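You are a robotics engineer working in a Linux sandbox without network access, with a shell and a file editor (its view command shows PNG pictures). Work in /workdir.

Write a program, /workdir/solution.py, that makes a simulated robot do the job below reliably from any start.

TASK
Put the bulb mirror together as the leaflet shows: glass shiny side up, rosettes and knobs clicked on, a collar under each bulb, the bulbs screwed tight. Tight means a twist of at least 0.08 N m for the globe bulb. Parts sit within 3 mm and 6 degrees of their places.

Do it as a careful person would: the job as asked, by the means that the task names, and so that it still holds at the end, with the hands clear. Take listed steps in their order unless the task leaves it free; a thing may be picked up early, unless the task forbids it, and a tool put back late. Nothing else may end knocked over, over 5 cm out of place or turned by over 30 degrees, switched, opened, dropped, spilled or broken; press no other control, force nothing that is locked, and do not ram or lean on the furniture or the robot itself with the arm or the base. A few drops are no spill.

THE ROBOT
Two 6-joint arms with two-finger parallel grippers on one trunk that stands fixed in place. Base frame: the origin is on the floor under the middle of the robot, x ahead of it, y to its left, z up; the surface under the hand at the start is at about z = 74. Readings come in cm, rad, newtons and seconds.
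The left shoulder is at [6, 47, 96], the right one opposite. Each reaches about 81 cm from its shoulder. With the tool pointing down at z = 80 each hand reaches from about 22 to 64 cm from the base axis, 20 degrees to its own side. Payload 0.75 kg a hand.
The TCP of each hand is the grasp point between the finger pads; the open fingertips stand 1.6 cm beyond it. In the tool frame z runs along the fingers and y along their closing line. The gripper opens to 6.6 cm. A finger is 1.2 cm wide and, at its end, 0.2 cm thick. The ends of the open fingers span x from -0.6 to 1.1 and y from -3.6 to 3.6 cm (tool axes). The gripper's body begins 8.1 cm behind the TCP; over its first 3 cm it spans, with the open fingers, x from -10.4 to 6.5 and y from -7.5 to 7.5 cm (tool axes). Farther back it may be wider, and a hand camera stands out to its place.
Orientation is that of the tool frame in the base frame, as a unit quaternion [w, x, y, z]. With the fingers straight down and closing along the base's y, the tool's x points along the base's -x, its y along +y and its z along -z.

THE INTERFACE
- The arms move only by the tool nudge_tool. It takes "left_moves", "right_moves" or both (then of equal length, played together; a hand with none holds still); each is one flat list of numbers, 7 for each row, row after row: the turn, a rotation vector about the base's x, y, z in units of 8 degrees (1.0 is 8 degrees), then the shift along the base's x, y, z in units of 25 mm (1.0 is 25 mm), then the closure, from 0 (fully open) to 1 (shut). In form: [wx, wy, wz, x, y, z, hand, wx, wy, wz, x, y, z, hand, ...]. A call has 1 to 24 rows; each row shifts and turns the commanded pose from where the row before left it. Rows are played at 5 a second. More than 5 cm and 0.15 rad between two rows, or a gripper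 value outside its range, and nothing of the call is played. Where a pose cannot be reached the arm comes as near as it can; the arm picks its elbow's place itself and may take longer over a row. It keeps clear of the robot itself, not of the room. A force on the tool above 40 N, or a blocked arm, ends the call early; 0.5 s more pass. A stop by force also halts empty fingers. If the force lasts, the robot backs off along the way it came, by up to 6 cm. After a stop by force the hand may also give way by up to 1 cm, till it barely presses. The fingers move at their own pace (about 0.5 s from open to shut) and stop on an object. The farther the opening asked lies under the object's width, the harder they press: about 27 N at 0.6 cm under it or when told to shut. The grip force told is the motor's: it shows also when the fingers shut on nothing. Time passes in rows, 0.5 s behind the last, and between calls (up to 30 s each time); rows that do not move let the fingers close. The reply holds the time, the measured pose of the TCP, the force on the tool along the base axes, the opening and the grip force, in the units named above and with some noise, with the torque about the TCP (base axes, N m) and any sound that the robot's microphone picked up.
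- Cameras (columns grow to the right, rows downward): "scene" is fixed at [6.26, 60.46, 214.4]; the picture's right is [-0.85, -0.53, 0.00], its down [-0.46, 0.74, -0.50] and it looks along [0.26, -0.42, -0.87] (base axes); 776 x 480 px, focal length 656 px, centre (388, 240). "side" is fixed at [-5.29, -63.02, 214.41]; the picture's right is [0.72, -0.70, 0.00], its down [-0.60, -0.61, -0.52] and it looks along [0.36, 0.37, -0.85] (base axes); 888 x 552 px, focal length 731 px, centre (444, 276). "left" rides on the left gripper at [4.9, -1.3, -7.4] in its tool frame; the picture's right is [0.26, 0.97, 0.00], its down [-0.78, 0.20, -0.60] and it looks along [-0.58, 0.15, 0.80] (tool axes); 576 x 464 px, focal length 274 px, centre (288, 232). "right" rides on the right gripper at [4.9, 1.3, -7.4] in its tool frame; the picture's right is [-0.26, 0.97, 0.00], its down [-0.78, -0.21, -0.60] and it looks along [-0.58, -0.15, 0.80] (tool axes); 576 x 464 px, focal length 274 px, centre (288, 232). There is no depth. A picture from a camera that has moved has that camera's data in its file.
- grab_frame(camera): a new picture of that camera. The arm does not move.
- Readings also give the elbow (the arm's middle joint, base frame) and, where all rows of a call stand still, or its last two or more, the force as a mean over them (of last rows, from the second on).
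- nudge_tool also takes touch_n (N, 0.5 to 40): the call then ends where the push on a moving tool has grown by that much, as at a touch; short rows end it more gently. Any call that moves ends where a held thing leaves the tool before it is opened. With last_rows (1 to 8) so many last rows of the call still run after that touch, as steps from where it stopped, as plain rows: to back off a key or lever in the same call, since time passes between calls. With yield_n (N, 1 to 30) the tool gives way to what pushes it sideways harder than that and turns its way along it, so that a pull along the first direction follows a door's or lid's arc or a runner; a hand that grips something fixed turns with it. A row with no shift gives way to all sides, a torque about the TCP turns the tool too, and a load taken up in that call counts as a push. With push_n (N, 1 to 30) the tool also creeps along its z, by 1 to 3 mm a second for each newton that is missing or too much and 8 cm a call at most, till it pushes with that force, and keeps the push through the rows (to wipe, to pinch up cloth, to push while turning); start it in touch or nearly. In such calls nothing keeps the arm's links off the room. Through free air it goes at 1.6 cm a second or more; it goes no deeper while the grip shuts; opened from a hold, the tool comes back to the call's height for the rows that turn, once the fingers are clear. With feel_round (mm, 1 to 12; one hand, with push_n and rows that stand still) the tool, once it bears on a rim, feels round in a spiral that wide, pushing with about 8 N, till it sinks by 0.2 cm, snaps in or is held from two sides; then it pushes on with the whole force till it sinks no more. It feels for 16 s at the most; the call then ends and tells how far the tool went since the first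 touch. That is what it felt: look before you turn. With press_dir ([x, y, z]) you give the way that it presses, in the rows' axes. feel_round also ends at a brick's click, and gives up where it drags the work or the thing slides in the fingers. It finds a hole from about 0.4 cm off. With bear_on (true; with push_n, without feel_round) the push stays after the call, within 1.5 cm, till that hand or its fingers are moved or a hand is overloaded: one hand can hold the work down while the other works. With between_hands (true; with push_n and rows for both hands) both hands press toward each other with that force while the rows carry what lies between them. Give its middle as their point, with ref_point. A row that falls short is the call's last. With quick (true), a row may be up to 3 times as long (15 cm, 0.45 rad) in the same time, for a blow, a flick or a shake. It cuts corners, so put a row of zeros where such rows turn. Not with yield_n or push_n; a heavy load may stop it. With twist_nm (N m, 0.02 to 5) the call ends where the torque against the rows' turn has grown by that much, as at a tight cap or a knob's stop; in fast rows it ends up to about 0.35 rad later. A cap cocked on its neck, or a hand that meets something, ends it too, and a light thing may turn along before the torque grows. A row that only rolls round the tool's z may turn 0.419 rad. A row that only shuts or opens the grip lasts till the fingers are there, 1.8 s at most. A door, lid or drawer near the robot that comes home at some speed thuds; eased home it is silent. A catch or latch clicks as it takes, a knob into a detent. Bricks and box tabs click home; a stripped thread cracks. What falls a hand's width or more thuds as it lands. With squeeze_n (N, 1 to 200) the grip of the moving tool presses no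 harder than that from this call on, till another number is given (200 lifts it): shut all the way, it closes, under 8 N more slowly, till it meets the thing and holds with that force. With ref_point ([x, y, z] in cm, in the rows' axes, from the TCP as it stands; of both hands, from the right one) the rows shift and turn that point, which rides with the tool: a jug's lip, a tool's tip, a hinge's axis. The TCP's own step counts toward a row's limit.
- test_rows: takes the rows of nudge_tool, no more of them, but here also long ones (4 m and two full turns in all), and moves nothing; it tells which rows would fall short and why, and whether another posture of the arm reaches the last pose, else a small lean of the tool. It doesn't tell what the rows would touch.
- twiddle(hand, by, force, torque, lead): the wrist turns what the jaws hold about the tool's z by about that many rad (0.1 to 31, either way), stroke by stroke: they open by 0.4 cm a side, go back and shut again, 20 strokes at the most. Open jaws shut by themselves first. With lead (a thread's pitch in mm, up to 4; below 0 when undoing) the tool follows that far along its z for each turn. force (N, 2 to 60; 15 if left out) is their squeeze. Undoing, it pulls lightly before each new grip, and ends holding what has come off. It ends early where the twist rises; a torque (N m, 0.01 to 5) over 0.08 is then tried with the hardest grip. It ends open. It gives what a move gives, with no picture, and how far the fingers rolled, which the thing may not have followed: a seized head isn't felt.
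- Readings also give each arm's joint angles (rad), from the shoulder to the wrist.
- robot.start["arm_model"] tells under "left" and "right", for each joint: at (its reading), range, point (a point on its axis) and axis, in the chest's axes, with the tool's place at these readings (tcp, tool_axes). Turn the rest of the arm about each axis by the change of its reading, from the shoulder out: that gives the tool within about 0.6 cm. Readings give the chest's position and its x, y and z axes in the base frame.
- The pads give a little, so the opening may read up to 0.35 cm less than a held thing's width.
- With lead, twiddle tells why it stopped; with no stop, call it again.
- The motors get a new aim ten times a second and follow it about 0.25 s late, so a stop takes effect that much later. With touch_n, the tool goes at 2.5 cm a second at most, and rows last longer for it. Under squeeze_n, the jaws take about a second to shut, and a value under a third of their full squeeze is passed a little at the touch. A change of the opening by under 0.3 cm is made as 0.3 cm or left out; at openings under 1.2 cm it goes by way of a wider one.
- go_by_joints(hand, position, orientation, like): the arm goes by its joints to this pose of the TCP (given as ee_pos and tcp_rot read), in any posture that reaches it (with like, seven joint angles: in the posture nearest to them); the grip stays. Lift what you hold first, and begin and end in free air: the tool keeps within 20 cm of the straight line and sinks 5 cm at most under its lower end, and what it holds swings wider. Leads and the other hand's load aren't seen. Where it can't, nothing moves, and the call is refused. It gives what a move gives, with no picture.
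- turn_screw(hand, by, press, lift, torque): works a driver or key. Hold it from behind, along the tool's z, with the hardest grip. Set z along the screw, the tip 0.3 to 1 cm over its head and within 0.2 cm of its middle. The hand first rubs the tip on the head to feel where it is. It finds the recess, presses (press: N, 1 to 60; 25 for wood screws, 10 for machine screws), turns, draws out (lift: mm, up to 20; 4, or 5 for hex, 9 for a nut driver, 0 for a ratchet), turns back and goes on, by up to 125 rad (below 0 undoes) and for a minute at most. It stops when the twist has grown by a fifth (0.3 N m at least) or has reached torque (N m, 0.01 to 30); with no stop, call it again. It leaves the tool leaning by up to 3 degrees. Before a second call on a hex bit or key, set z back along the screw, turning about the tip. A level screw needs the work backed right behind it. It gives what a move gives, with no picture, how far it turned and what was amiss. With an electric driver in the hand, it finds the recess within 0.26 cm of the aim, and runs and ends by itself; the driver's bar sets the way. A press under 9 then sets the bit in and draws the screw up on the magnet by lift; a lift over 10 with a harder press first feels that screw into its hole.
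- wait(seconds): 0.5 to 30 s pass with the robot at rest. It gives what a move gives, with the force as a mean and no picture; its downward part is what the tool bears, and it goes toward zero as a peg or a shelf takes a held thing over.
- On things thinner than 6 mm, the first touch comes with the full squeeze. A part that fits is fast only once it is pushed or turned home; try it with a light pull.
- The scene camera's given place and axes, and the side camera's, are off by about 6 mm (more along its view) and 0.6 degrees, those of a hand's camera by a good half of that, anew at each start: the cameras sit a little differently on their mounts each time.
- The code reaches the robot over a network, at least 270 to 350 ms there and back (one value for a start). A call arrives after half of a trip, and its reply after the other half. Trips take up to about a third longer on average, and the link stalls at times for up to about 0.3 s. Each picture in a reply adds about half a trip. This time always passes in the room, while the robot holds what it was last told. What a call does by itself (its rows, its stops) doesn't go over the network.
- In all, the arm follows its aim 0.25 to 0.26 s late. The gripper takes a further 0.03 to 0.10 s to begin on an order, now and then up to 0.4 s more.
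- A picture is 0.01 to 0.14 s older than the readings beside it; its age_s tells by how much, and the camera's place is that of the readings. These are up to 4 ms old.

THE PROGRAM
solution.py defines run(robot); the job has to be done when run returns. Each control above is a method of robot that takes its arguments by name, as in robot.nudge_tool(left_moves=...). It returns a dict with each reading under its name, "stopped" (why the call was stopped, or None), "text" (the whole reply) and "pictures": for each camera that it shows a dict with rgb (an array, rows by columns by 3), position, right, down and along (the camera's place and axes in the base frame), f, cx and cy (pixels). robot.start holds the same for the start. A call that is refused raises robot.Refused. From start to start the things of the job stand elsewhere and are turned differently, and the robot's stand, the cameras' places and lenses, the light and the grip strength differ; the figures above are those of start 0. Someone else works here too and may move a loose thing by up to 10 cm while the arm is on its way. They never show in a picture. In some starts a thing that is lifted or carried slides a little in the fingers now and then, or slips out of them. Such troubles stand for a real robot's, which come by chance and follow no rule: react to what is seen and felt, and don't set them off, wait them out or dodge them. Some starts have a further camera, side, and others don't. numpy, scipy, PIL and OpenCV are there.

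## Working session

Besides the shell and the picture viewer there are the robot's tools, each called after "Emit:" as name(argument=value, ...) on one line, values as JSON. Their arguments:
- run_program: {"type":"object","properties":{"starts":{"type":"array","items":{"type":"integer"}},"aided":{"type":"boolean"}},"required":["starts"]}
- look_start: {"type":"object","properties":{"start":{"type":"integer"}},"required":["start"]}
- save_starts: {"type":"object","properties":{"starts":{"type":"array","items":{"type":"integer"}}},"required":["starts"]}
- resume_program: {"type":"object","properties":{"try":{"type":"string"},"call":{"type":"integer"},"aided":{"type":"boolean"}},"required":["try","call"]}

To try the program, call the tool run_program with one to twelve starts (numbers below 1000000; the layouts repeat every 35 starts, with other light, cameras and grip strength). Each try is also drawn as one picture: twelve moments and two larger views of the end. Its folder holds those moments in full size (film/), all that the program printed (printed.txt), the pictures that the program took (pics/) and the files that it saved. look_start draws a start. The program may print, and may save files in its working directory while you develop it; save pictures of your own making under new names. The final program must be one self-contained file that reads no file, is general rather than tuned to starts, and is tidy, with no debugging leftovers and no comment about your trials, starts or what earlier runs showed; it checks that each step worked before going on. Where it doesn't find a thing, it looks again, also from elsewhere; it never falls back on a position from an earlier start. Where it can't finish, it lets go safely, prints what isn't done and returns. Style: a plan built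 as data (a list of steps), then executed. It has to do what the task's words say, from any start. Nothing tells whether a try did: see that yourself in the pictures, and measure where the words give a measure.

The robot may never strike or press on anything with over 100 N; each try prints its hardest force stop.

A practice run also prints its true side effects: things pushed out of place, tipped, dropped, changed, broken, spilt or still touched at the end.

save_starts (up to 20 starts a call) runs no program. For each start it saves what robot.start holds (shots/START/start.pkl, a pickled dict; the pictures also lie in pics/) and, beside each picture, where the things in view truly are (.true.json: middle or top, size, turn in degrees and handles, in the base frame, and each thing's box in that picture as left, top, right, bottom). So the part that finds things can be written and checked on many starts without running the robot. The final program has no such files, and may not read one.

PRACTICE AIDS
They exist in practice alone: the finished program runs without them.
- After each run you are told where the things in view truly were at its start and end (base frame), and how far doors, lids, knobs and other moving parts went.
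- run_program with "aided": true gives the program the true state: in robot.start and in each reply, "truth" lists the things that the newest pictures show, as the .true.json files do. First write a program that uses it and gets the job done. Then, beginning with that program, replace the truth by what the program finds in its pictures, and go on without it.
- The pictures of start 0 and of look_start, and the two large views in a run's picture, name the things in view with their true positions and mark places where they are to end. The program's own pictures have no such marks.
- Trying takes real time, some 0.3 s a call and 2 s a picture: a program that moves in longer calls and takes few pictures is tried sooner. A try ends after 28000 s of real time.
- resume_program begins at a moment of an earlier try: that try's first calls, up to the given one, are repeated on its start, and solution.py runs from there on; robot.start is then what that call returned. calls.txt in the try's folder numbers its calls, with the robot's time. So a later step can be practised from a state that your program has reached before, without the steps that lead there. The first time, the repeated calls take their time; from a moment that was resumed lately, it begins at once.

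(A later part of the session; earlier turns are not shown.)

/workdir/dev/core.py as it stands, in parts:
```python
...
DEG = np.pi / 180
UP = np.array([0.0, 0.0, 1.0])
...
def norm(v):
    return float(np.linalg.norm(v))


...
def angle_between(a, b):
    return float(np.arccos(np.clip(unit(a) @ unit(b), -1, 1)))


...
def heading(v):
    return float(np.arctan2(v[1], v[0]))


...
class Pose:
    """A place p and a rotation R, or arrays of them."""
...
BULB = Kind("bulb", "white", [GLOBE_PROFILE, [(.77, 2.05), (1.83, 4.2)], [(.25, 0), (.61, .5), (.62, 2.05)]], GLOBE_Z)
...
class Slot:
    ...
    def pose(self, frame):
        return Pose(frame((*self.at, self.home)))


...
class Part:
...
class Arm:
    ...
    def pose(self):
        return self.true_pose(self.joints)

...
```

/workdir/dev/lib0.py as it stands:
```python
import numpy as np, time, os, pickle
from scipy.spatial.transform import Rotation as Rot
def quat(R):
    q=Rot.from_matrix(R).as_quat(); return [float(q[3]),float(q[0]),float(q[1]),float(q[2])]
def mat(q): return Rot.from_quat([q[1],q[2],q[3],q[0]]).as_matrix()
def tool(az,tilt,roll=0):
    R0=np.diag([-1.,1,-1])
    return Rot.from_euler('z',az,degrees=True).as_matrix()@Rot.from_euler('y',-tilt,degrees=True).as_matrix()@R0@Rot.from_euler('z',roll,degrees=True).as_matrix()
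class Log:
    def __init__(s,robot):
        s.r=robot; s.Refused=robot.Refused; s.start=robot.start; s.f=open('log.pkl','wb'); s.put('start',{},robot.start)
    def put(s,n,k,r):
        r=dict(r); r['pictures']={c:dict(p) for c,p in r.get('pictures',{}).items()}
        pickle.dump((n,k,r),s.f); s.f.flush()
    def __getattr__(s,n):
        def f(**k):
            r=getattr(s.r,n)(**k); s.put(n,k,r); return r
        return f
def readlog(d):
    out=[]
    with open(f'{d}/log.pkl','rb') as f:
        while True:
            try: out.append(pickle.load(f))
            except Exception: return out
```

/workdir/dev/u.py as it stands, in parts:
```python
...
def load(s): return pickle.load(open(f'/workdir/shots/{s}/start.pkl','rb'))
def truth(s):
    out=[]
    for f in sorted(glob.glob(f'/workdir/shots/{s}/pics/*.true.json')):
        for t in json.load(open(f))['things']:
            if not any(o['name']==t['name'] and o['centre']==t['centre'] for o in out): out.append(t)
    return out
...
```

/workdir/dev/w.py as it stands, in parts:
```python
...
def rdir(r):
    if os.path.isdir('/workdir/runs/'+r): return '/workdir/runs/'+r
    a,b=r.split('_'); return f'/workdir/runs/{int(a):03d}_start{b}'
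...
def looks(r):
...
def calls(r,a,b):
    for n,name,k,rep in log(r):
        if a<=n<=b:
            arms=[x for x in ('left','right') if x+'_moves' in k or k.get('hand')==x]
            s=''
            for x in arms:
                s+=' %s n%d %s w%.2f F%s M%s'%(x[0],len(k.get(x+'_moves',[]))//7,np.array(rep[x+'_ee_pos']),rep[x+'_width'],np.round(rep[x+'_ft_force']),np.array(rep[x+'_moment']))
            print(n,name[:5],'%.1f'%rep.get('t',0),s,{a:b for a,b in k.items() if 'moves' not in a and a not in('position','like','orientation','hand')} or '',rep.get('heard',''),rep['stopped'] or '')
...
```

Emit:
run_program(starts=[36,37,38,39,40,42], aided=true)

```text
start 36: the program ran to its end; ended at 211 s after 104 calls; force stops 0; side effects: none; picture: runs/025_start36/film.png
truly, at the start (base frame, cm): bulb mirror frame middle [43.0, -4.7, 76.8], turned -89.0 degrees; square looking glass middle [50.5, 26.3, 76.8], turned -90.0 degrees; bulb collar middle [40.8, -30.9, 75.9], turned -90.0 degrees; bulb collar middle [42.3, -38.3, 75.9], turned 90.0 degrees; bulb collar middle [37.9, -45.6, 75.9], turned -157.0 degrees; bulb collar middle [33.8, -30.9, 75.9], turned -90.0 degrees; bulb collar middle [33.8, -37.5, 75.9], turned -90.0 degrees; bulb collar middle [29.1, -44.8, 75.8], turned 43.0 degrees; globe bulb middle [67.2, -32.0, 75.7], turned -107.0 degrees; globe bulb middle [58.5, -40.1, 77.2], turned -54.0 degrees; globe bulb middle [58.0, -51.6, 75.7], turned -134.0 degrees; globe bulb middle [49.8, -30.9, 78.6], turned -90.0 degrees; globe bulb middle [49.8, -37.5, 78.6], turned -90.0 degrees; globe bulb middle [54.0, -51.5, 75.7], turned -163.0 degrees; corner rosette middle [35.9, 35.7, 75.5], turned -66.0 degrees; corner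 rosette middle [37.4, 28.9, 75.5], turned -90.0 degrees
truly, at the end (base frame, cm): bulb mirror frame middle [43.0, -4.7, 76.8], turned -89.0 degrees; square looking glass middle [45.6, -4.7, 78.6], turned -89.0 degrees; bulb collar middle [40.8, -30.9, 75.9], turned -90.0 degrees; bulb collar middle [42.3, -38.3, 75.9], turned 90.0 degrees; bulb collar middle [37.9, -45.6, 75.9], turned -157.0 degrees; bulb collar middle [33.8, -30.9, 75.9], turned -90.0 degrees; bulb collar middle [33.8, -37.5, 75.9], turned -90.0 degrees; bulb collar middle [29.1, -44.8, 75.8], turned 43.0 degrees; globe bulb middle [67.2, -32.0, 75.7], turned -107.0 degrees; globe bulb middle [58.5, -40.1, 77.2], turned -54.0 degrees; globe bulb middle [58.0, -51.6, 75.7], turned -134.0 degrees; globe bulb middle [49.8, -30.9, 78.6], turned -90.0 degrees; globe bulb middle [49.8, -37.5, 78.6], turned -90.0 degrees; globe bulb middle [54.0, -51.5, 75.7], turned -163.0 degrees; corner rosette middle [35.9, 35.7, 75.5], turned -66.0 degrees; corner rosette middle [37.4, 29.0, 75.5], turned -90.0 degrees
#0 call 0 t 0 calibrate the cameras
  regs  cpu 4 
#1 call 10 t 13 find the frame
  regs ++++++++++++ cpu 3 
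#2 call 37 t 54 map the table
  glass [ 7.93 30.88 76.82] [ 0.15 -0.03 -0.99] 0.85 [([43.0, -4.7, 76.8], -89.0, 0), ([50.5, 26.3, 76.8], -90.0, 0)]
  found {'bulb': [0.93, 0.9, 0.89, 0.89, 0.82, 0.62], 'collar': [0.97, 0.96, 0.96, 0.94, 0.94, 0.92], 'rosette': [0.99, 0.95, 0.94, 0.93], 'white knob': [0.86], 'orange knob': [0.82], 'stand': [0.93, 0.7, 0.56, 0.55, 0.31]}
  regs ++++--+-+---+ cpu 10 
#3 call 65 t 114 lay the glass
  glass [ 7.93 30.86 76.81] [ 0.24 -0.05 -0.89] 0.94 [([43.0, -4.7, 76.8], -89.0, 0), ([50.5, 26.3, 76.8], -90.0, 0)]
  glassplan (np.float64(0.0), -1.5707963267948966, array([-0.78,  0.2 ,  2.38, -1.57, -0.56, -0.74]), array([-1.17,  0.78,  0.88, -2.43, -1.27,  0.16]))
  glass [ 8.04 30.81 76.78] [ 0.21  0.05 -0.78] 0.63 [([43.0, -4.7, 76.8], -89.0, 0), ([50.5, 26.3, 76.8], -90.0, 0)]
  regs ++- cpu 1 
#4 call 94 t 191 seat the glass
  glass [ 2.56 -0.06 78.59] [-0.15 -0.07 -0.05] 0.84 [([43.0, -4.7, 76.8], -89.0, 0), ([45.6, -4.7, 78.6], -89.0, 0)]
  regs ++++ cpu 1 
end call 103 t 210.0

start 37: the program ran to its end; ended at 251 s after 118 calls; force stops 0; side effects: none; picture: runs/025_start37/film.png
truly, at the start (base frame, cm): bulb mirror frame middle [40.0, 4.3, 76.8], turned -90.0 degrees; square looking glass middle [45.5, 36.3, 76.8], turned -90.0 degrees; bulb collar middle [35.8, -20.9, 75.9], turned -90.0 degrees; bulb collar middle [35.8, -27.5, 75.9], turned -90.0 degrees; bulb collar middle [37.1, -38.7, 75.6], turned -104.0 degrees; bulb collar middle [28.8, -20.9, 75.9], turned -90.0 degrees; bulb collar middle [28.8, -27.5, 75.9], turned -90.0 degrees; bulb collar middle [28.8, -34.1, 75.9], turned -90.0 degrees; globe bulb middle [63.0, -23.5, 75.7], turned -65.0 degrees; globe bulb middle [52.1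, -30.5, 76.6], turned -23.0 degrees; globe bulb middle [52.8, -41.0, 75.7], turned 173.0 degrees; globe bulb middle [44.8, -20.9, 78.6], turned -90.0 degrees; globe bulb middle [44.8, -27.5, 78.6], turned -90.0 degrees; globe bulb middle [45.3, -37.8, 76.6], turned -65.0 degrees; corner rosette middle [28.9, 45.4, 75.5], turned -139.0 degrees; corner rosette middle [32.4, 38.9, 75.5], turned -90.0 degrees
truly, at the end (base frame, cm): bulb mirror frame middle [40.0, 4.3, 76.8], turned -90.0 degrees; square looking glass middle [42.6, 4.3, 78.6], turned -90.0 degrees; bulb collar middle [35.8, -20.9, 75.9], turned -90.0 degrees; bulb collar middle [35.8, -27.5, 75.9], turned -90.0 degrees; bulb collar middle [37.1, -38.7, 75.6], turned -104.0 degrees; bulb collar middle [28.8, -20.9, 75.9], turned -90.0 degrees; bulb collar middle [28.8, -27.5, 75.9], turned -90.0 degrees; bulb collar middle [28.8, -34.1, 75.9], turned -90.0 degrees; globe bulb middle [63.0, -23.5, 75.7], turned -65.0 degrees; globe bulb middle [52.1, -30.5, 76.6], turned -23.0 degrees; globe bulb middle [52.8, -41.0, 75.7], turned 173.0 degrees; globe bulb middle [44.8, -20.9, 78.6], turned -90.0 degrees; globe bulb middle [44.8, -27.5, 78.6], turned -90.0 degrees; globe bulb middle [45.3, -37.8, 76.6], turned -65.0 degrees; corner rosette middle [28.9, 45.4, 75.5], turned -139.0 degrees; corner rosette middle [34.7, 38.7, 75.5], turned -90.0 degrees
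#0 call 0 t 0 calibrate the cameras
  regs  cpu 4 
#1 call 10 t 13 find the frame
  regs ++++++++++++ cpu 3 
#2 call 37 t 56 map the table
  glass [ 5.49 31.99 76.83] [ 0.34  0.   -0.02] 0.82 [([40.0, 4.3, 76.8], -90.0, 0), ([45.5, 36.3, 76.8], -90.0, 0)]
  found {'bulb': [0.9, 0.89, 0.87, 0.86, 0.85, 0.8], 'collar': [0.95, 0.94, 0.94, 0.92, 0.89, 0.79], 'rosette': [0.99, 0.97, 0.97, 0.96], 'white knob': [0.87], 'orange knob': [0.98], 'stand': [0.78, 0.77, 0.61, 0.57, 0.38, 0.36]}
  regs -+++--+-+---+ cpu 9 
#3 call 65 t 116 lay the glass
  glass [ 5.49 31.97 76.81] [ 0.36 -0.07  0.06] 0.95 [([40.0, 4.3, 76.8], -90.0, 0), ([45.5, 36.3, 76.8], -90.0, 0)]
  glassplan (np.float64(-0.6981317007977318), 1.5707963267948966, array([ 0.09,  0.14,  2.77,  1.12, -0.92,  0.78]), array([-0.98,  0.19,  2.  ,  2.03,  0.06, -1.06]))
  glass [ 5.5  31.96 76.82] [ 0.33 -0.13  0.54] 0.78 [([40.0, 4.3, 76.8], -90.0, 0), ([45.5, 36.3, 76.8], -90.0, 0)]
    !! 92  ["left hand out of reach, approached as far as the arm can: row 1 (row 1: the arm would meet the robot's body; s"]
  regs +++ cpu 2 
#4 call 93 t 192 seat the glass
  glass [ 2.39 -0.09 78.79] [-1.26 -0.08 -1.07] 0.79 [([40.0, 4.3, 76.8], -90.0, 0), ([42.4, 4.2, 78.8], -91.0, 1)]
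  glass [ 2.52  0.01 78.58] [-0.06 -0.1   0.02] 0.80 [([40.0, 4.3, 76.8], -90.0, 0), ([42.6, 4.3, 78.6], -90.0, 0)]
  regs ++++++++ cpu 4 
end call 117 t 249.9

start 38: the program ran to its end; ended at 216 s after 104 calls; force stops 0; side effects: none; picture: runs/025_start38/film.png
truly, at the start (base frame, cm): bulb mirror frame middle [47.6, 8.6, 76.8], turned -91.0 degrees; square looking glass middle [56.9, 41.7, 76.8], turned -90.0 degrees; bulb collar middle [45.8, -15.9, 75.9], turned -90.0 degrees; bulb collar middle [45.8, -22.5, 75.9], turned -90.0 degrees; bulb collar middle [45.8, -29.1, 75.9], turned -90.0 degrees; bulb collar middle [35.2, -14.0, 75.9], turned 41.0 degrees; bulb collar middle [38.8, -22.5, 75.9], turned -90.0 degrees; bulb collar middle [33.7, -32.0, 75.6], turned 130.0 degrees; globe bulb middle [61.8, -15.9, 78.6], turned -90.0 degrees; globe bulb middle [72.1, -12.9, 75.7], turned -22.0 degrees; globe bulb middle [66.4, -34.9, 75.7], turned -61.0 degrees; globe bulb middle [54.8, -15.9, 78.6], turned -90.0 degrees; globe bulb middle [51.2, -21.0, 76.5], turned 116.0 degrees; globe bulb middle [44.2, -34.4, 75.7], turned 122.0 degrees; corner rosette middle [43.8, 49.7, 75.5], turned -90.0 degrees; corner rosette middle [43.8, 44.4, 75.5], turned -90.0 degrees
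truly, at the end (base frame, cm): bulb mirror frame middle [47.6, 8.6, 76.8], turned -91.0 degrees; square looking glass middle [50.2, 8.5, 78.6], turned -91.0 degrees; bulb collar middle [45.8, -15.9, 75.9], turned -90.0 degrees; bulb collar middle [45.8, -22.5, 75.9], turned -90.0 degrees; bulb collar middle [45.8, -29.1, 75.9], turned -90.0 degrees; bulb collar middle [35.2, -14.0, 75.9], turned 41.0 degrees; bulb collar middle [38.8, -22.5, 75.9], turned -90.0 degrees; bulb collar middle [33.7, -32.0, 75.6], turned 130.0 degrees; globe bulb middle [61.8, -15.9, 78.6], turned -90.0 degrees; globe bulb middle [72.1, -12.9, 75.7], turned -22.0 degrees; globe bulb middle [66.4, -34.9, 75.7], turned -61.0 degrees; globe bulb middle [54.8, -15.9, 78.6], turned -90.0 degrees; globe bulb middle [51.2, -21.0, 76.5], turned 116.0 degrees; globe bulb middle [44.2, -34.4, 75.7], turned 122.0 degrees; corner rosette middle [43.8, 49.7, 75.5], turned -90.0 degrees; corner rosette middle [43.8, 44.4, 75.5], turned -90.0 degrees
#0 call 0 t 0 calibrate the cameras
  regs  cpu 3 
#1 call 10 t 13 find the frame
  regs ++++++++++++ cpu 3 
#2 call 37 t 56 map the table
  glass [ 8.7  33.23 76.86] [ 0.39 -0.16  1.1 ] 0.82 [([47.6, 8.6, 76.8], -91.0, 0), ([56.9, 41.7, 76.8], -90.0, 0)]
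  found {'bulb': [0.91, 0.9, 0.86, 0.79, 0.7, 0.59], 'collar': [0.97, 0.95, 0.94, 0.93, 0.92, 0.86], 'rosette': [0.99, 0.97, 0.97, 0.97], 'white knob': [0.96], 'orange knob': [], 'stand': [0.83, 0.77, 0.75, 0.48, 0.32]}
  regs -+++--+-+---+ cpu 9 
#3 call 65 t 117 lay the glass
  glass [ 8.69 33.19 76.82] [ 0.47 -0.23  1.1 ] 0.93 [([47.6, 8.6, 76.8], -91.0, 0), ([56.9, 41.7, 76.8], -90.0, 0)]
  glassplan (np.float64(0.17453292519943295), -1.5707963267948966, array([-0.34,  0.23,  2.35, -1.15, -0.39, -0.59]), array([-1.03,  0.55,  1.32, -2.22, -1.08,  0.21]))
  glass [ 8.8  33.19 76.79] [ 0.4  -0.11  1.49] 0.91 [([47.6, 8.6, 76.8], -91.0, 0), ([56.9, 41.7, 76.8], -90.0, 0)]
  regs ++- cpu 2 
#4 call 94 t 194 seat the glass
  glass [ 2.57 -0.04 78.57] [-0.11 -0.08 -0.01] 0.77 [([47.6, 8.6, 76.8], -91.0, 0), ([50.2, 8.5, 78.6], -91.0, 0)]
  regs ++++ cpu 2 
end call 103 t 214.3

start 39: the program ran to its end; ended at 251 s after 120 calls; force stops 0; side effects: none; picture: runs/025_start39/film.png
truly, at the start (base frame, cm): bulb mirror frame middle [44.7, 0.4, 76.8], turned -92.0 degrees; square looking glass middle [51.4, 31.7, 76.8], turned -92.0 degrees; bulb collar middle [40.8, -25.9, 75.9], turned -90.0 degrees; bulb collar middle [43.5, -32.4, 75.9], turned -88.0 degrees; bulb collar middle [38.5, -41.3, 75.9], turned 13.0 degrees; bulb collar middle [30.7, -26.1, 75.9], turned 1.0 degrees; bulb collar middle [35.1, -33.0, 75.9], turned 173.0 degrees; bulb collar middle [29.7, -42.8, 75.6], turned -133.0 degrees; globe bulb middle [62.2, -22.9, 76.2], turned -1.0 degrees; globe bulb middle [73.3, -29.1, 75.7], turned -177.0 degrees; globe bulb middle [64.0, -44.8, 75.7], turned -140.0 degrees; globe bulb middle [49.8, -25.9, 78.6], turned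 -90.0 degrees; globe bulb middle [49.8, -32.5, 78.6], turned -90.0 degrees; globe bulb middle [47.4, -52.9, 75.7], turned 55.0 degrees; corner rosette middle [38.7, 40.2, 75.5], turned -92.0 degrees; corner rosette middle [38.4, 34.9, 75.5], turned -92.0 degrees
truly, at the end (base frame, cm): bulb mirror frame middle [44.7, 0.4, 76.8], turned -92.0 degrees; square looking glass middle [47.2, 0.4, 78.6], turned -91.0 degrees; bulb collar middle [40.8, -25.9, 75.9], turned -90.0 degrees; bulb collar middle [43.5, -32.4, 75.9], turned -88.0 degrees; bulb collar middle [38.5, -41.3, 75.9], turned 13.0 degrees; bulb collar middle [30.7, -26.1, 75.9], turned 1.0 degrees; bulb collar middle [35.1, -33.0, 75.9], turned 173.0 degrees; bulb collar middle [29.7, -42.8, 75.6], turned -133.0 degrees; globe bulb middle [62.2, -22.9, 76.2], turned -1.0 degrees; globe bulb middle [73.3, -29.1, 75.7], turned -177.0 degrees; globe bulb middle [64.0, -44.8, 75.7], turned -140.0 degrees; globe bulb middle [49.8, -25.9, 78.6], turned -90.0 degrees; globe bulb middle [49.8, -32.5, 78.6], turned -90.0 degrees; globe bulb middle [47.4, -52.9, 75.7], turned 55.0 degrees; corner rosette middle [38.6, 40.2, 75.5], turned -92.0 degrees; corner rosette middle [38.4, 34.9, 75.5], turned -92.0 degrees
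#0 call 0 t 0 calibrate the cameras
  regs  cpu 4 
#1 call 10 t 13 find the frame
  regs ++++++++++++ cpu 3 
#2 call 37 t 56 map the table
  glass [ 5.73 31.47 76.82] [ 0.15 -0.09 -0.75] 0.82 [([44.7, 0.4, 76.8], -92.0, 0), ([51.4, 31.7, 76.8], -92.0, 0)]
  found {'bulb': [0.93, 0.92, 0.91, 0.89, 0.87, 0.81], 'collar': [0.97, 0.96, 0.94, 0.94, 0.93, 0.91], 'rosette': [0.98, 0.95, 0.95, 0.93], 'white knob': [0.93], 'orange knob': [0.93], 'stand': [0.95, 0.66, 0.58, 0.46]}
  regs ++++--+-+---+ cpu 9 
#3 call 65 t 115 lay the glass
  glass [ 5.75 31.45 76.82] [ 0.23 -0.11 -0.74] 0.97 [([44.7, 0.4, 76.8], -92.0, 0), ([51.4, 31.7, 76.8], -92.0, 0)]
  glassplan (np.float64(0.17453292519943295), -1.5707963267948966, array([-0.69,  0.19,  2.41, -1.55, -0.6 , -0.6 ]), array([-1.14,  0.73,  0.98, -2.35, -1.31,  0.22]))
  glass [ 5.81 31.51 76.8 ] [ 0.22 -0.06 -0.34] 0.65 [([44.7, 0.4, 76.8], -92.0, 0), ([51.4, 31.7, 76.8], -92.0, 0)]
  regs ++- cpu 1 
#4 call 94 t 192 seat the glass
  glass [ 2.45 -0.54 78.8 ] [-1.2  -0.22 -0.73] 0.82 [([44.7, 0.4, 76.8], -92.0, 0), ([47.2, -0.2, 78.8], -92.0, 1)]
  glass [ 2.45  0.05 78.6 ] [ 0.01 -0.11  0.2 ] 0.80 [([44.7, 0.4, 76.8], -92.0, 0), ([47.2, 0.4, 78.6], -91.0, 0)]
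  regs ++++++++ cpu 4 
end call 119 t 249.2

start 40: the program ran to its end; ended at 136 s after 73 calls; force stops 0; side effects: none; picture: runs/025_start40/film.png
truly, at the start (base frame, cm): bulb mirror frame middle [47.8, 3.7, 76.8], turned -88.0 degrees; square looking glass middle [51.0, 37.2, 76.8], turned -87.0 degrees; bulb collar middle [39.4, -19.0, 75.9], turned -78.0 degrees; bulb collar middle [42.7, -26.7, 75.9], turned 70.0 degrees; bulb collar middle [40.8, -34.1, 75.9], turned -90.0 degrees; bulb collar middle [32.0, -19.5, 75.9], turned 46.0 degrees; bulb collar middle [28.8, -26.5, 75.7], turned -16.0 degrees; bulb collar middle [33.8, -34.1, 75.9], turned -90.0 degrees; globe bulb middle [68.3, -20.5, 75.7], turned 9.0 degrees; globe bulb middle [65.6, -35.4, 75.7], turned -73.0 degrees; globe bulb middle [56.8, -34.1, 78.6], turned -90.0 degrees; globe bulb middle [49.8, -20.9, 78.6], turned -90.0 degrees; globe bulb middle [49.8, -27.5, 78.6], turned -90.0 degrees; globe bulb middle [49.8, -34.1, 78.6], turned -90.0 degrees; corner rosette middle [37.5, 44.4, 75.5], turned -87.0 degrees; corner rosette middle [36.6, 39.7, 75.5], turned 113.0 degrees
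truly, at the end (base frame, cm): bulb mirror frame middle [47.8, 3.7, 76.8], turned -88.0 degrees; square looking glass middle [51.0, 37.2, 76.8], turned -87.0 degrees; bulb collar middle [39.4, -19.0, 75.9], turned -78.0 degrees; bulb collar middle [42.7, -26.7, 75.9], turned 70.0 degrees; bulb collar middle [40.8, -34.1, 75.9], turned -90.0 degrees; bulb collar middle [32.0, -19.5, 75.9], turned 46.0 degrees; bulb collar middle [28.8, -26.5, 75.7], turned -16.0 degrees; bulb collar middle [33.8, -34.1, 75.9], turned -90.0 degrees; globe bulb middle [68.3, -20.5, 75.7], turned 9.0 degrees; globe bulb middle [65.6, -35.4, 75.7], turned -73.0 degrees; globe bulb middle [56.8, -34.1, 78.6], turned -90.0 degrees; globe bulb middle [49.8, -20.9, 78.6], turned -90.0 degrees; globe bulb middle [49.8, -27.5, 78.6], turned -90.0 degrees; globe bulb middle [49.8, -34.1, 78.6], turned -90.0 degrees; corner rosette middle [37.5, 44.4, 75.5], turned -87.0 degrees; corner rosette middle [36.6, 39.7, 75.5], turned 113.0 degrees
#0 call 0 t 0 calibrate the cameras
  regs  cpu 4 
#1 call 10 t 13 find the frame
  regs ++++++++++++ cpu 3 
#2 call 37 t 54 map the table
  glass [ 4.69 33.29 76.82] [ 0.09 -0.05  0.55] 0.82 [([47.8, 3.7, 76.8], -88.0, 0), ([51.0, 37.2, 76.8], -87.0, 0)]
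  found {'bulb': [0.92, 0.9, 0.87, 0.83, 0.83, 0.74], 'collar': [0.99, 0.98, 0.93, 0.92, 0.92, 0.88], 'rosette': [0.99, 0.98, 0.97, 0.95], 'white knob': [0.95], 'orange knob': [0.96], 'stand': [0.84, 0.74, 0.39]}
  regs ++++--+-+---+ cpu 10 
#3 call 65 t 114 lay the glass
  glass [ 4.66 33.29 76.82] [ 0.15 -0.11  0.59] 0.96 [([47.8, 3.7, 76.8], -88.0, 0), ([51.0, 37.2, 76.8], -87.0, 0)]
  glassplan (np.float64(0.0), 1.5707963267948966, array([-0.52,  0.12,  2.51,  2.07,  0.47, -0.99]), array([-1.05,  0.62,  1.17,  0.83,  1.11,  0.11]))
lay the glass: it found no way there; nothing moved
  regs ++ cpu 1 FAILED
end call 71 t 135.5

start 42: the program ran to its end; ended at 211 s after 103 calls; force stops 0; side effects: none; picture: runs/025_start42/film.png
truly, at the start (base frame, cm): bulb mirror frame middle [47.6, 14.0, 76.8], turned -93.0 degrees; square looking glass middle [50.5, 46.3, 76.8], turned -90.0 degrees; bulb collar middle [40.5, -9.5, 75.9], turned 93.0 degrees; bulb collar middle [38.6, -17.5, 75.9], turned -87.0 degrees; bulb collar middle [39.0, -24.1, 75.9], turned -87.0 degrees; bulb collar middle [30.0, -10.0, 75.9], turned 35.0 degrees; bulb collar middle [31.7, -18.0, 75.9], turned -87.0 degrees; bulb collar middle [32.1, -24.5, 75.9], turned -87.0 degrees; globe bulb middle [54.2, -10.0, 78.6], turned -87.0 degrees; globe bulb middle [63.3, -12.5, 75.7], turned -142.0 degrees; globe bulb middle [60.6, -31.5, 75.7], turned 58.0 degrees; globe bulb middle [47.2, -10.4, 78.6], turned -87.0 degrees; globe bulb middle [47.6, -17.0, 78.6], turned -87.0 degrees; globe bulb middle [48.0, -23.6, 78.6], turned -87.0 degrees; corner rosette middle [34.4, 55.1, 75.5], turned -157.0 degrees; corner rosette middle [33.5, 48.6, 75.5], turned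 81.0 degrees
truly, at the end (base frame, cm): bulb mirror frame middle [47.6, 14.0, 76.8], turned -93.0 degrees; square looking glass middle [50.2, 13.7, 78.6], turned -93.0 degrees; bulb collar middle [40.5, -9.5, 75.9], turned 93.0 degrees; bulb collar middle [38.6, -17.5, 75.9], turned -87.0 degrees; bulb collar middle [39.0, -24.1, 75.9], turned -87.0 degrees; bulb collar middle [30.0, -10.0, 75.9], turned 35.0 degrees; bulb collar middle [31.7, -18.0, 75.9], turned -87.0 degrees; bulb collar middle [32.1, -24.5, 75.9], turned -87.0 degrees; globe bulb middle [54.2, -10.0, 78.6], turned -87.0 degrees; globe bulb middle [63.3, -12.5, 75.7], turned -142.0 degrees; globe bulb middle [60.6, -31.5, 75.7], turned 58.0 degrees; globe bulb middle [47.2, -10.4, 78.6], turned -87.0 degrees; globe bulb middle [47.6, -17.0, 78.6], turned -87.0 degrees; globe bulb middle [48.0, -23.6, 78.6], turned -87.0 degrees; corner rosette middle [34.4, 55.1, 75.5], turned -157.0 degrees; corner rosette middle [33.5, 48.6, 75.5], turned 81.0 degrees
#0 call 0 t 0 calibrate the cameras
  regs  cpu 4 
#1 call 10 t 13 find the frame
  regs ++++++++++++ cpu 3 
#2 call 37 t 55 map the table
  glass [ 1.09 32.4  76.83] [ 0.34 -0.04  3.14] 0.85 [([47.6, 14.0, 76.8], -93.0, 0), ([50.5, 46.3, 76.8], -90.0, 0)]
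  found {'bulb': [0.87, 0.87, 0.85, 0.82, 0.8, 0.76], 'collar': [0.96, 0.95, 0.91, 0.9, 0.9, 0.86], 'rosette': [0.99, 0.97, 0.94, 0.91], 'white knob': [0.93], 'orange knob': [0.64], 'stand': [0.86, 0.86, 0.39, 0.36]}
  regs -+++--+-+---- cpu 9 
#3 call 65 t 115 lay the glass
  glass [ 1.09 32.41 76.81] [ 0.26 -0.09  3.11] 0.99 [([47.6, 14.0, 76.8], -93.0, 0), ([50.5, 46.3, 76.8], -90.0, 0)]
  glassplan (np.float64(0.17453292519943295), -1.5707963267948966, array([-0.24,  0.05,  2.64, -0.77, -0.43, -0.89]), array([-0.98,  0.37,  1.6 , -2.15, -0.98,  0.17]))
  glass [ 1.2  32.45 76.82] [ 0.26 -0.13  3.34] 0.70 [([47.6, 14.0, 76.8], -93.0, 0), ([50.5, 46.3, 76.8], -90.0, 0)]
  regs ++- cpu 1 
#4 call 93 t 190 seat the glass
  glass [ 2.6  -0.05 78.57] [-0.04 -0.13  0.03] 0.79 [([47.6, 14.0, 76.8], -93.0, 0), ([50.2, 13.7, 78.6], -93.0, 0)]
  regs ++++ cpu 1 
end call 102 t 209.5
```

```bash
cd /workdir/dev; python3 -c "
from w import *
calls('25_37',74,93)
" | cut -c1-170
```

```text
74 nudge 143.3  l n7 [33.96 35.33 78.94] w3.12 F[-5.  2. 12.] M[0.25 0.38 0.02]   
75 nudge 145.6  l n7 [35.9  35.04 78.95] w3.16 F[-5.  0.  5.] M[0.23 0.18 0.08]   
76 nudge 148.5  l n10 [35.94 35.23 78.44] w1.60 F[-2.  1. 12.] M[ 0.19  0.01 -0.05] {'squeeze_n': 12}  
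77 nudge 149.9  l n3 [35.95 35.25 78.45] w1.60 F[-1. -2. 11.] M[ 0.12 -0.12 -0.14] {'squeeze_n': 12}  
78 nudge 154.4  l n18 [40.07 35.19 90.14] w0.39 F[-0.  1. -6.] M[-0.03  0.11 -0.04]   
79 nudge 155.9  l n3 [40.13 35.25 90.17] w0.39 F[ 0.  0. -6.] M[-0.11  0.15 -0.03] {'squeeze_n': 200}  
80 nudge 158.4  l n8 [40.02 35.28 95.33] w0.39 F[ 0.  0. -7.] M[0.04 0.22 0.08]   
81 nudge 162.6  l n17 [35.92  3.82 95.56] w0.35 F[-2.  2. -1.] M[-0.01  0.29 -0.08]   
82 nudge 165.4  l n9 [36.24  4.21 93.64] w0.35 F[-0.  0. -2.] M[0.03 0.32 0.02]   
83 nudge 166.5  l n1 [36.21  4.23 93.07] w0.35 F[-1.  1. -2.] M[-0.05  0.19  0.05]   
84 nudge 168.5  l n6 [36.01  3.93 92.26] w0.35 F[-1. -0. -0.] M[0.26 0.2  0.06]   
85 nudge 169.9  l n3 [35.93  3.84 92.25] w0.39 F[ 1. -1. -0.] M[ 0.09  0.17 -0.02] {'squeeze_n': 7}  
86 nudge 172.0  l n6 [34.62  3.79 90.79] w0.47 F[ 2. -0.  0.] M[ 0.07 -0.05 -0.13]   
87 nudge 174.7  l n9 [32.09  3.99 86.15] w0.74 F[-0. -2.  0.] M[ 0.05 -0.04 -0.05]   
88 nudge 178.1  l n10 [30.61  4.21 80.16] w0.97 F[-4.  2.  1.] M[ 0.07 -0.02  0.03]   
89 nudge 181.3  l n11 [31.49  4.48 80.69] w3.24 F[-3. -2. -5.] M[-0.08  0.    0.03] {'squeeze_n': 200}  
90 nudge 184.0  l n9 [32.11  4.81 79.48] w3.16 F[-2.  2.  2.] M[ 0.12  0.02 -0.03]   
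91 nudge 187.4  l n13 [28.92  4.23 79.6 ] w3.16 F[ 1. -1. -3.] M[-0.07 -0.01  0.  ]   
92 nudge 188.4  l n8 [28.91  4.17 80.03] w3.16 F[ 0. -2. -3.] M[-0.07 -0.03  0.  ]   
93 go_by 192.5  l n0 [ 25.65  55.35 104.67] w3.16 F[ 1. -1. -2.] M[ 0.03 -0.04  0.05]   
```

```bash
cd /workdir/dev; cat > q5.py <<'E'
from w import *
first=True
for s in (36,37,38,39,40,42):
    r='25_%d'%s; n,S=pickle.load(open(rdir(r)+'/cp3.pkl','rb')); V=looks(r)
    T={}
    for v in V:
        for t in v.truth or []:
            if t['name']=='globe bulb': T[tuple(t['centre'])]=t
    F=[t for v in V for t in v.truth or [] if 'frame' in t['name']][0]
    off=np.r_[S['state'][:2]-F['centre'][:2],0]
    if first: print(list(T.values())[0]); first=False
    for k,p,m in S['loose']:
        if k=='bulb':
            P=Part(BULB,Pose(*p)); c=P.pose((0,0,3.85))-off; t=min(T.values(),key=lambda t:norm(t['centre']-c))
            if t['tilt']>3: print(s,'m %.2f'%m,'globe',P.centre,'err',np.round((c-t['centre'])*10).astype(int),'tilt %.0f true %d'%(angle_between(P.axis,UP)/DEG,t['tilt']),'az %.0f'%(heading(P.axis)/DEG),'tipz %.2f'%P.pose.p[2])
E
python3 q5.py
```

```text
{'name': 'globe bulb', 'centre': [67.2, -32.0, 75.7], 'size': [4.5, 4.5, 7.7], 'yaw': -107.0, 'tilt': 71, 'foot_top_z': [72.4, 79.1]}
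36 m 0.93 globe [ 52.61 -52.9   76.31] err [-2  0  1] tilt 71 true 71 az -118 tipz 74.58
36 m 0.90 globe [ 66.9  -30.67  76.38] err [-2 -1  2] tilt 71 true 71 az 73 tipz 74.63
36 m 0.89 globe [ 58.75 -41.46  77.12] err [-2  0  1] tilt 95 true 94 az -54 tipz 77.61
36 m 0.62 globe [ 58.43 -50.67  76.31] err [-5  4 10] tilt 104 true 71 az 20 tipz 77.64
37 m 0.90 globe [ 61.58 -22.02  76.39] err [0 1 2] tilt 71 true 71 az 116 tipz 74.62
37 m 0.89 globe [ 49.94 -30.73  77.22] err [1 0 1] tilt 72 true 73 az -168 tipz 75.57
37 m 0.86 globe [ 45.34 -39.2   76.37] err [1 0 2] tilt 104 true 103 az -65 tipz 77.70
37 m 0.85 globe [ 53.66 -41.09  76.36] err [1 1 2] tilt 73 true 71 az -7 tipz 74.72
38 m 0.91 globe [ 43.16 -34.93  76.47] err [-2  0  2] tilt 71 true 71 az -165 tipz 74.66
38 m 0.90 globe [ 50.51 -22.26  77.18] err [-2 -1  1] tilt 70 true 71 az -140 tipz 75.32
38 m 0.86 globe [ 67.72 -34.09  76.48] err [-3 -1  2] tilt 70 true 71 az 48 tipz 74.62
38 m 0.59 globe [ 70.96 -12.77  76.54] err [-5 -6  7] tilt 84 true 71 az 147 tipz 75.97
39 m 0.93 globe [ 73.1  -30.37  76.71] err [-2  1  5] tilt 70 true 71 az -103 tipz 74.88
39 m 0.92 globe [ 65.63 -43.56  76.42] err [1 1 2] tilt 71 true 71 az 40 tipz 74.64
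39 m 0.89 globe [ 61.23 -22.66  77.17] err [1 1 2] tilt 61 true 61 az 180 tipz 74.52
39 m 0.87 globe [ 47.09 -53.86  76.38] err [3 1 1] tilt 71 true 71 az -130 tipz 74.58
40 m 0.92 globe [ 66.97 -21.28  76.43] err [-3 -3  2] tilt 71 true 71 az -171 tipz 74.66
40 m 0.83 globe [ 65.25 -34.41  76.5 ] err [-4 -2  3] tilt 70 true 71 az 108 tipz 74.67
42 m 0.87 globe [ 64.55 -11.81  76.78] err [-2 -1  6] tilt 74 true 71 az 38 tipz 75.30
42 m 0.85 globe [ 62.44 -31.89  76.5 ] err [1 1 4] tilt 74 true 71 az -13 tipz 75.02
```

```bash
cd /workdir/dev; cat ed.py; python3 - <<'E'
from u import *
import collections
c=collections.Counter()
for s in range(35):
    for t in truth(s):
        if 'glass' in t['name'] or 'collar' in t['name'] or 'rosette' in t['name']: c[(t['name'],t.get('tilt'))]+=1
print(sorted(c.items()))
E
```

```text
def sub(f,a,b,n=1):
    p='/workdir/dev/'+(f if f=='h0.py' else 'src/'+f); s=open(p).read(); assert a in s,(f,a); open(p,'w').write(s.replace(a,b) if n==0 else s.replace(a,b,n))
def between(f,a,b,new):
    p='/workdir/dev/src/'+f; s=open(p).read(); i=s.index(a); j=s.index(b,i) if b else len(s); open(p,'w').write(s[:i]+new+s[j:])
[(('bulb collar', 0), 175), (('bulb collar', 14), 3), (('bulb collar', 15), 4), (('bulb collar', 16), 5), (('bulb collar', 17), 10), (('bulb collar', 18), 3), (('bulb collar', 19), 3), (('bulb collar', 20), 3), (('bulb collar', 21), 1), (('bulb collar', 22), 3), (('corner rosette', 0), 68), (('corner rosette', 26), 1), (('corner rosette', 27), 1), (('square looking glass', 0), 35)]
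```

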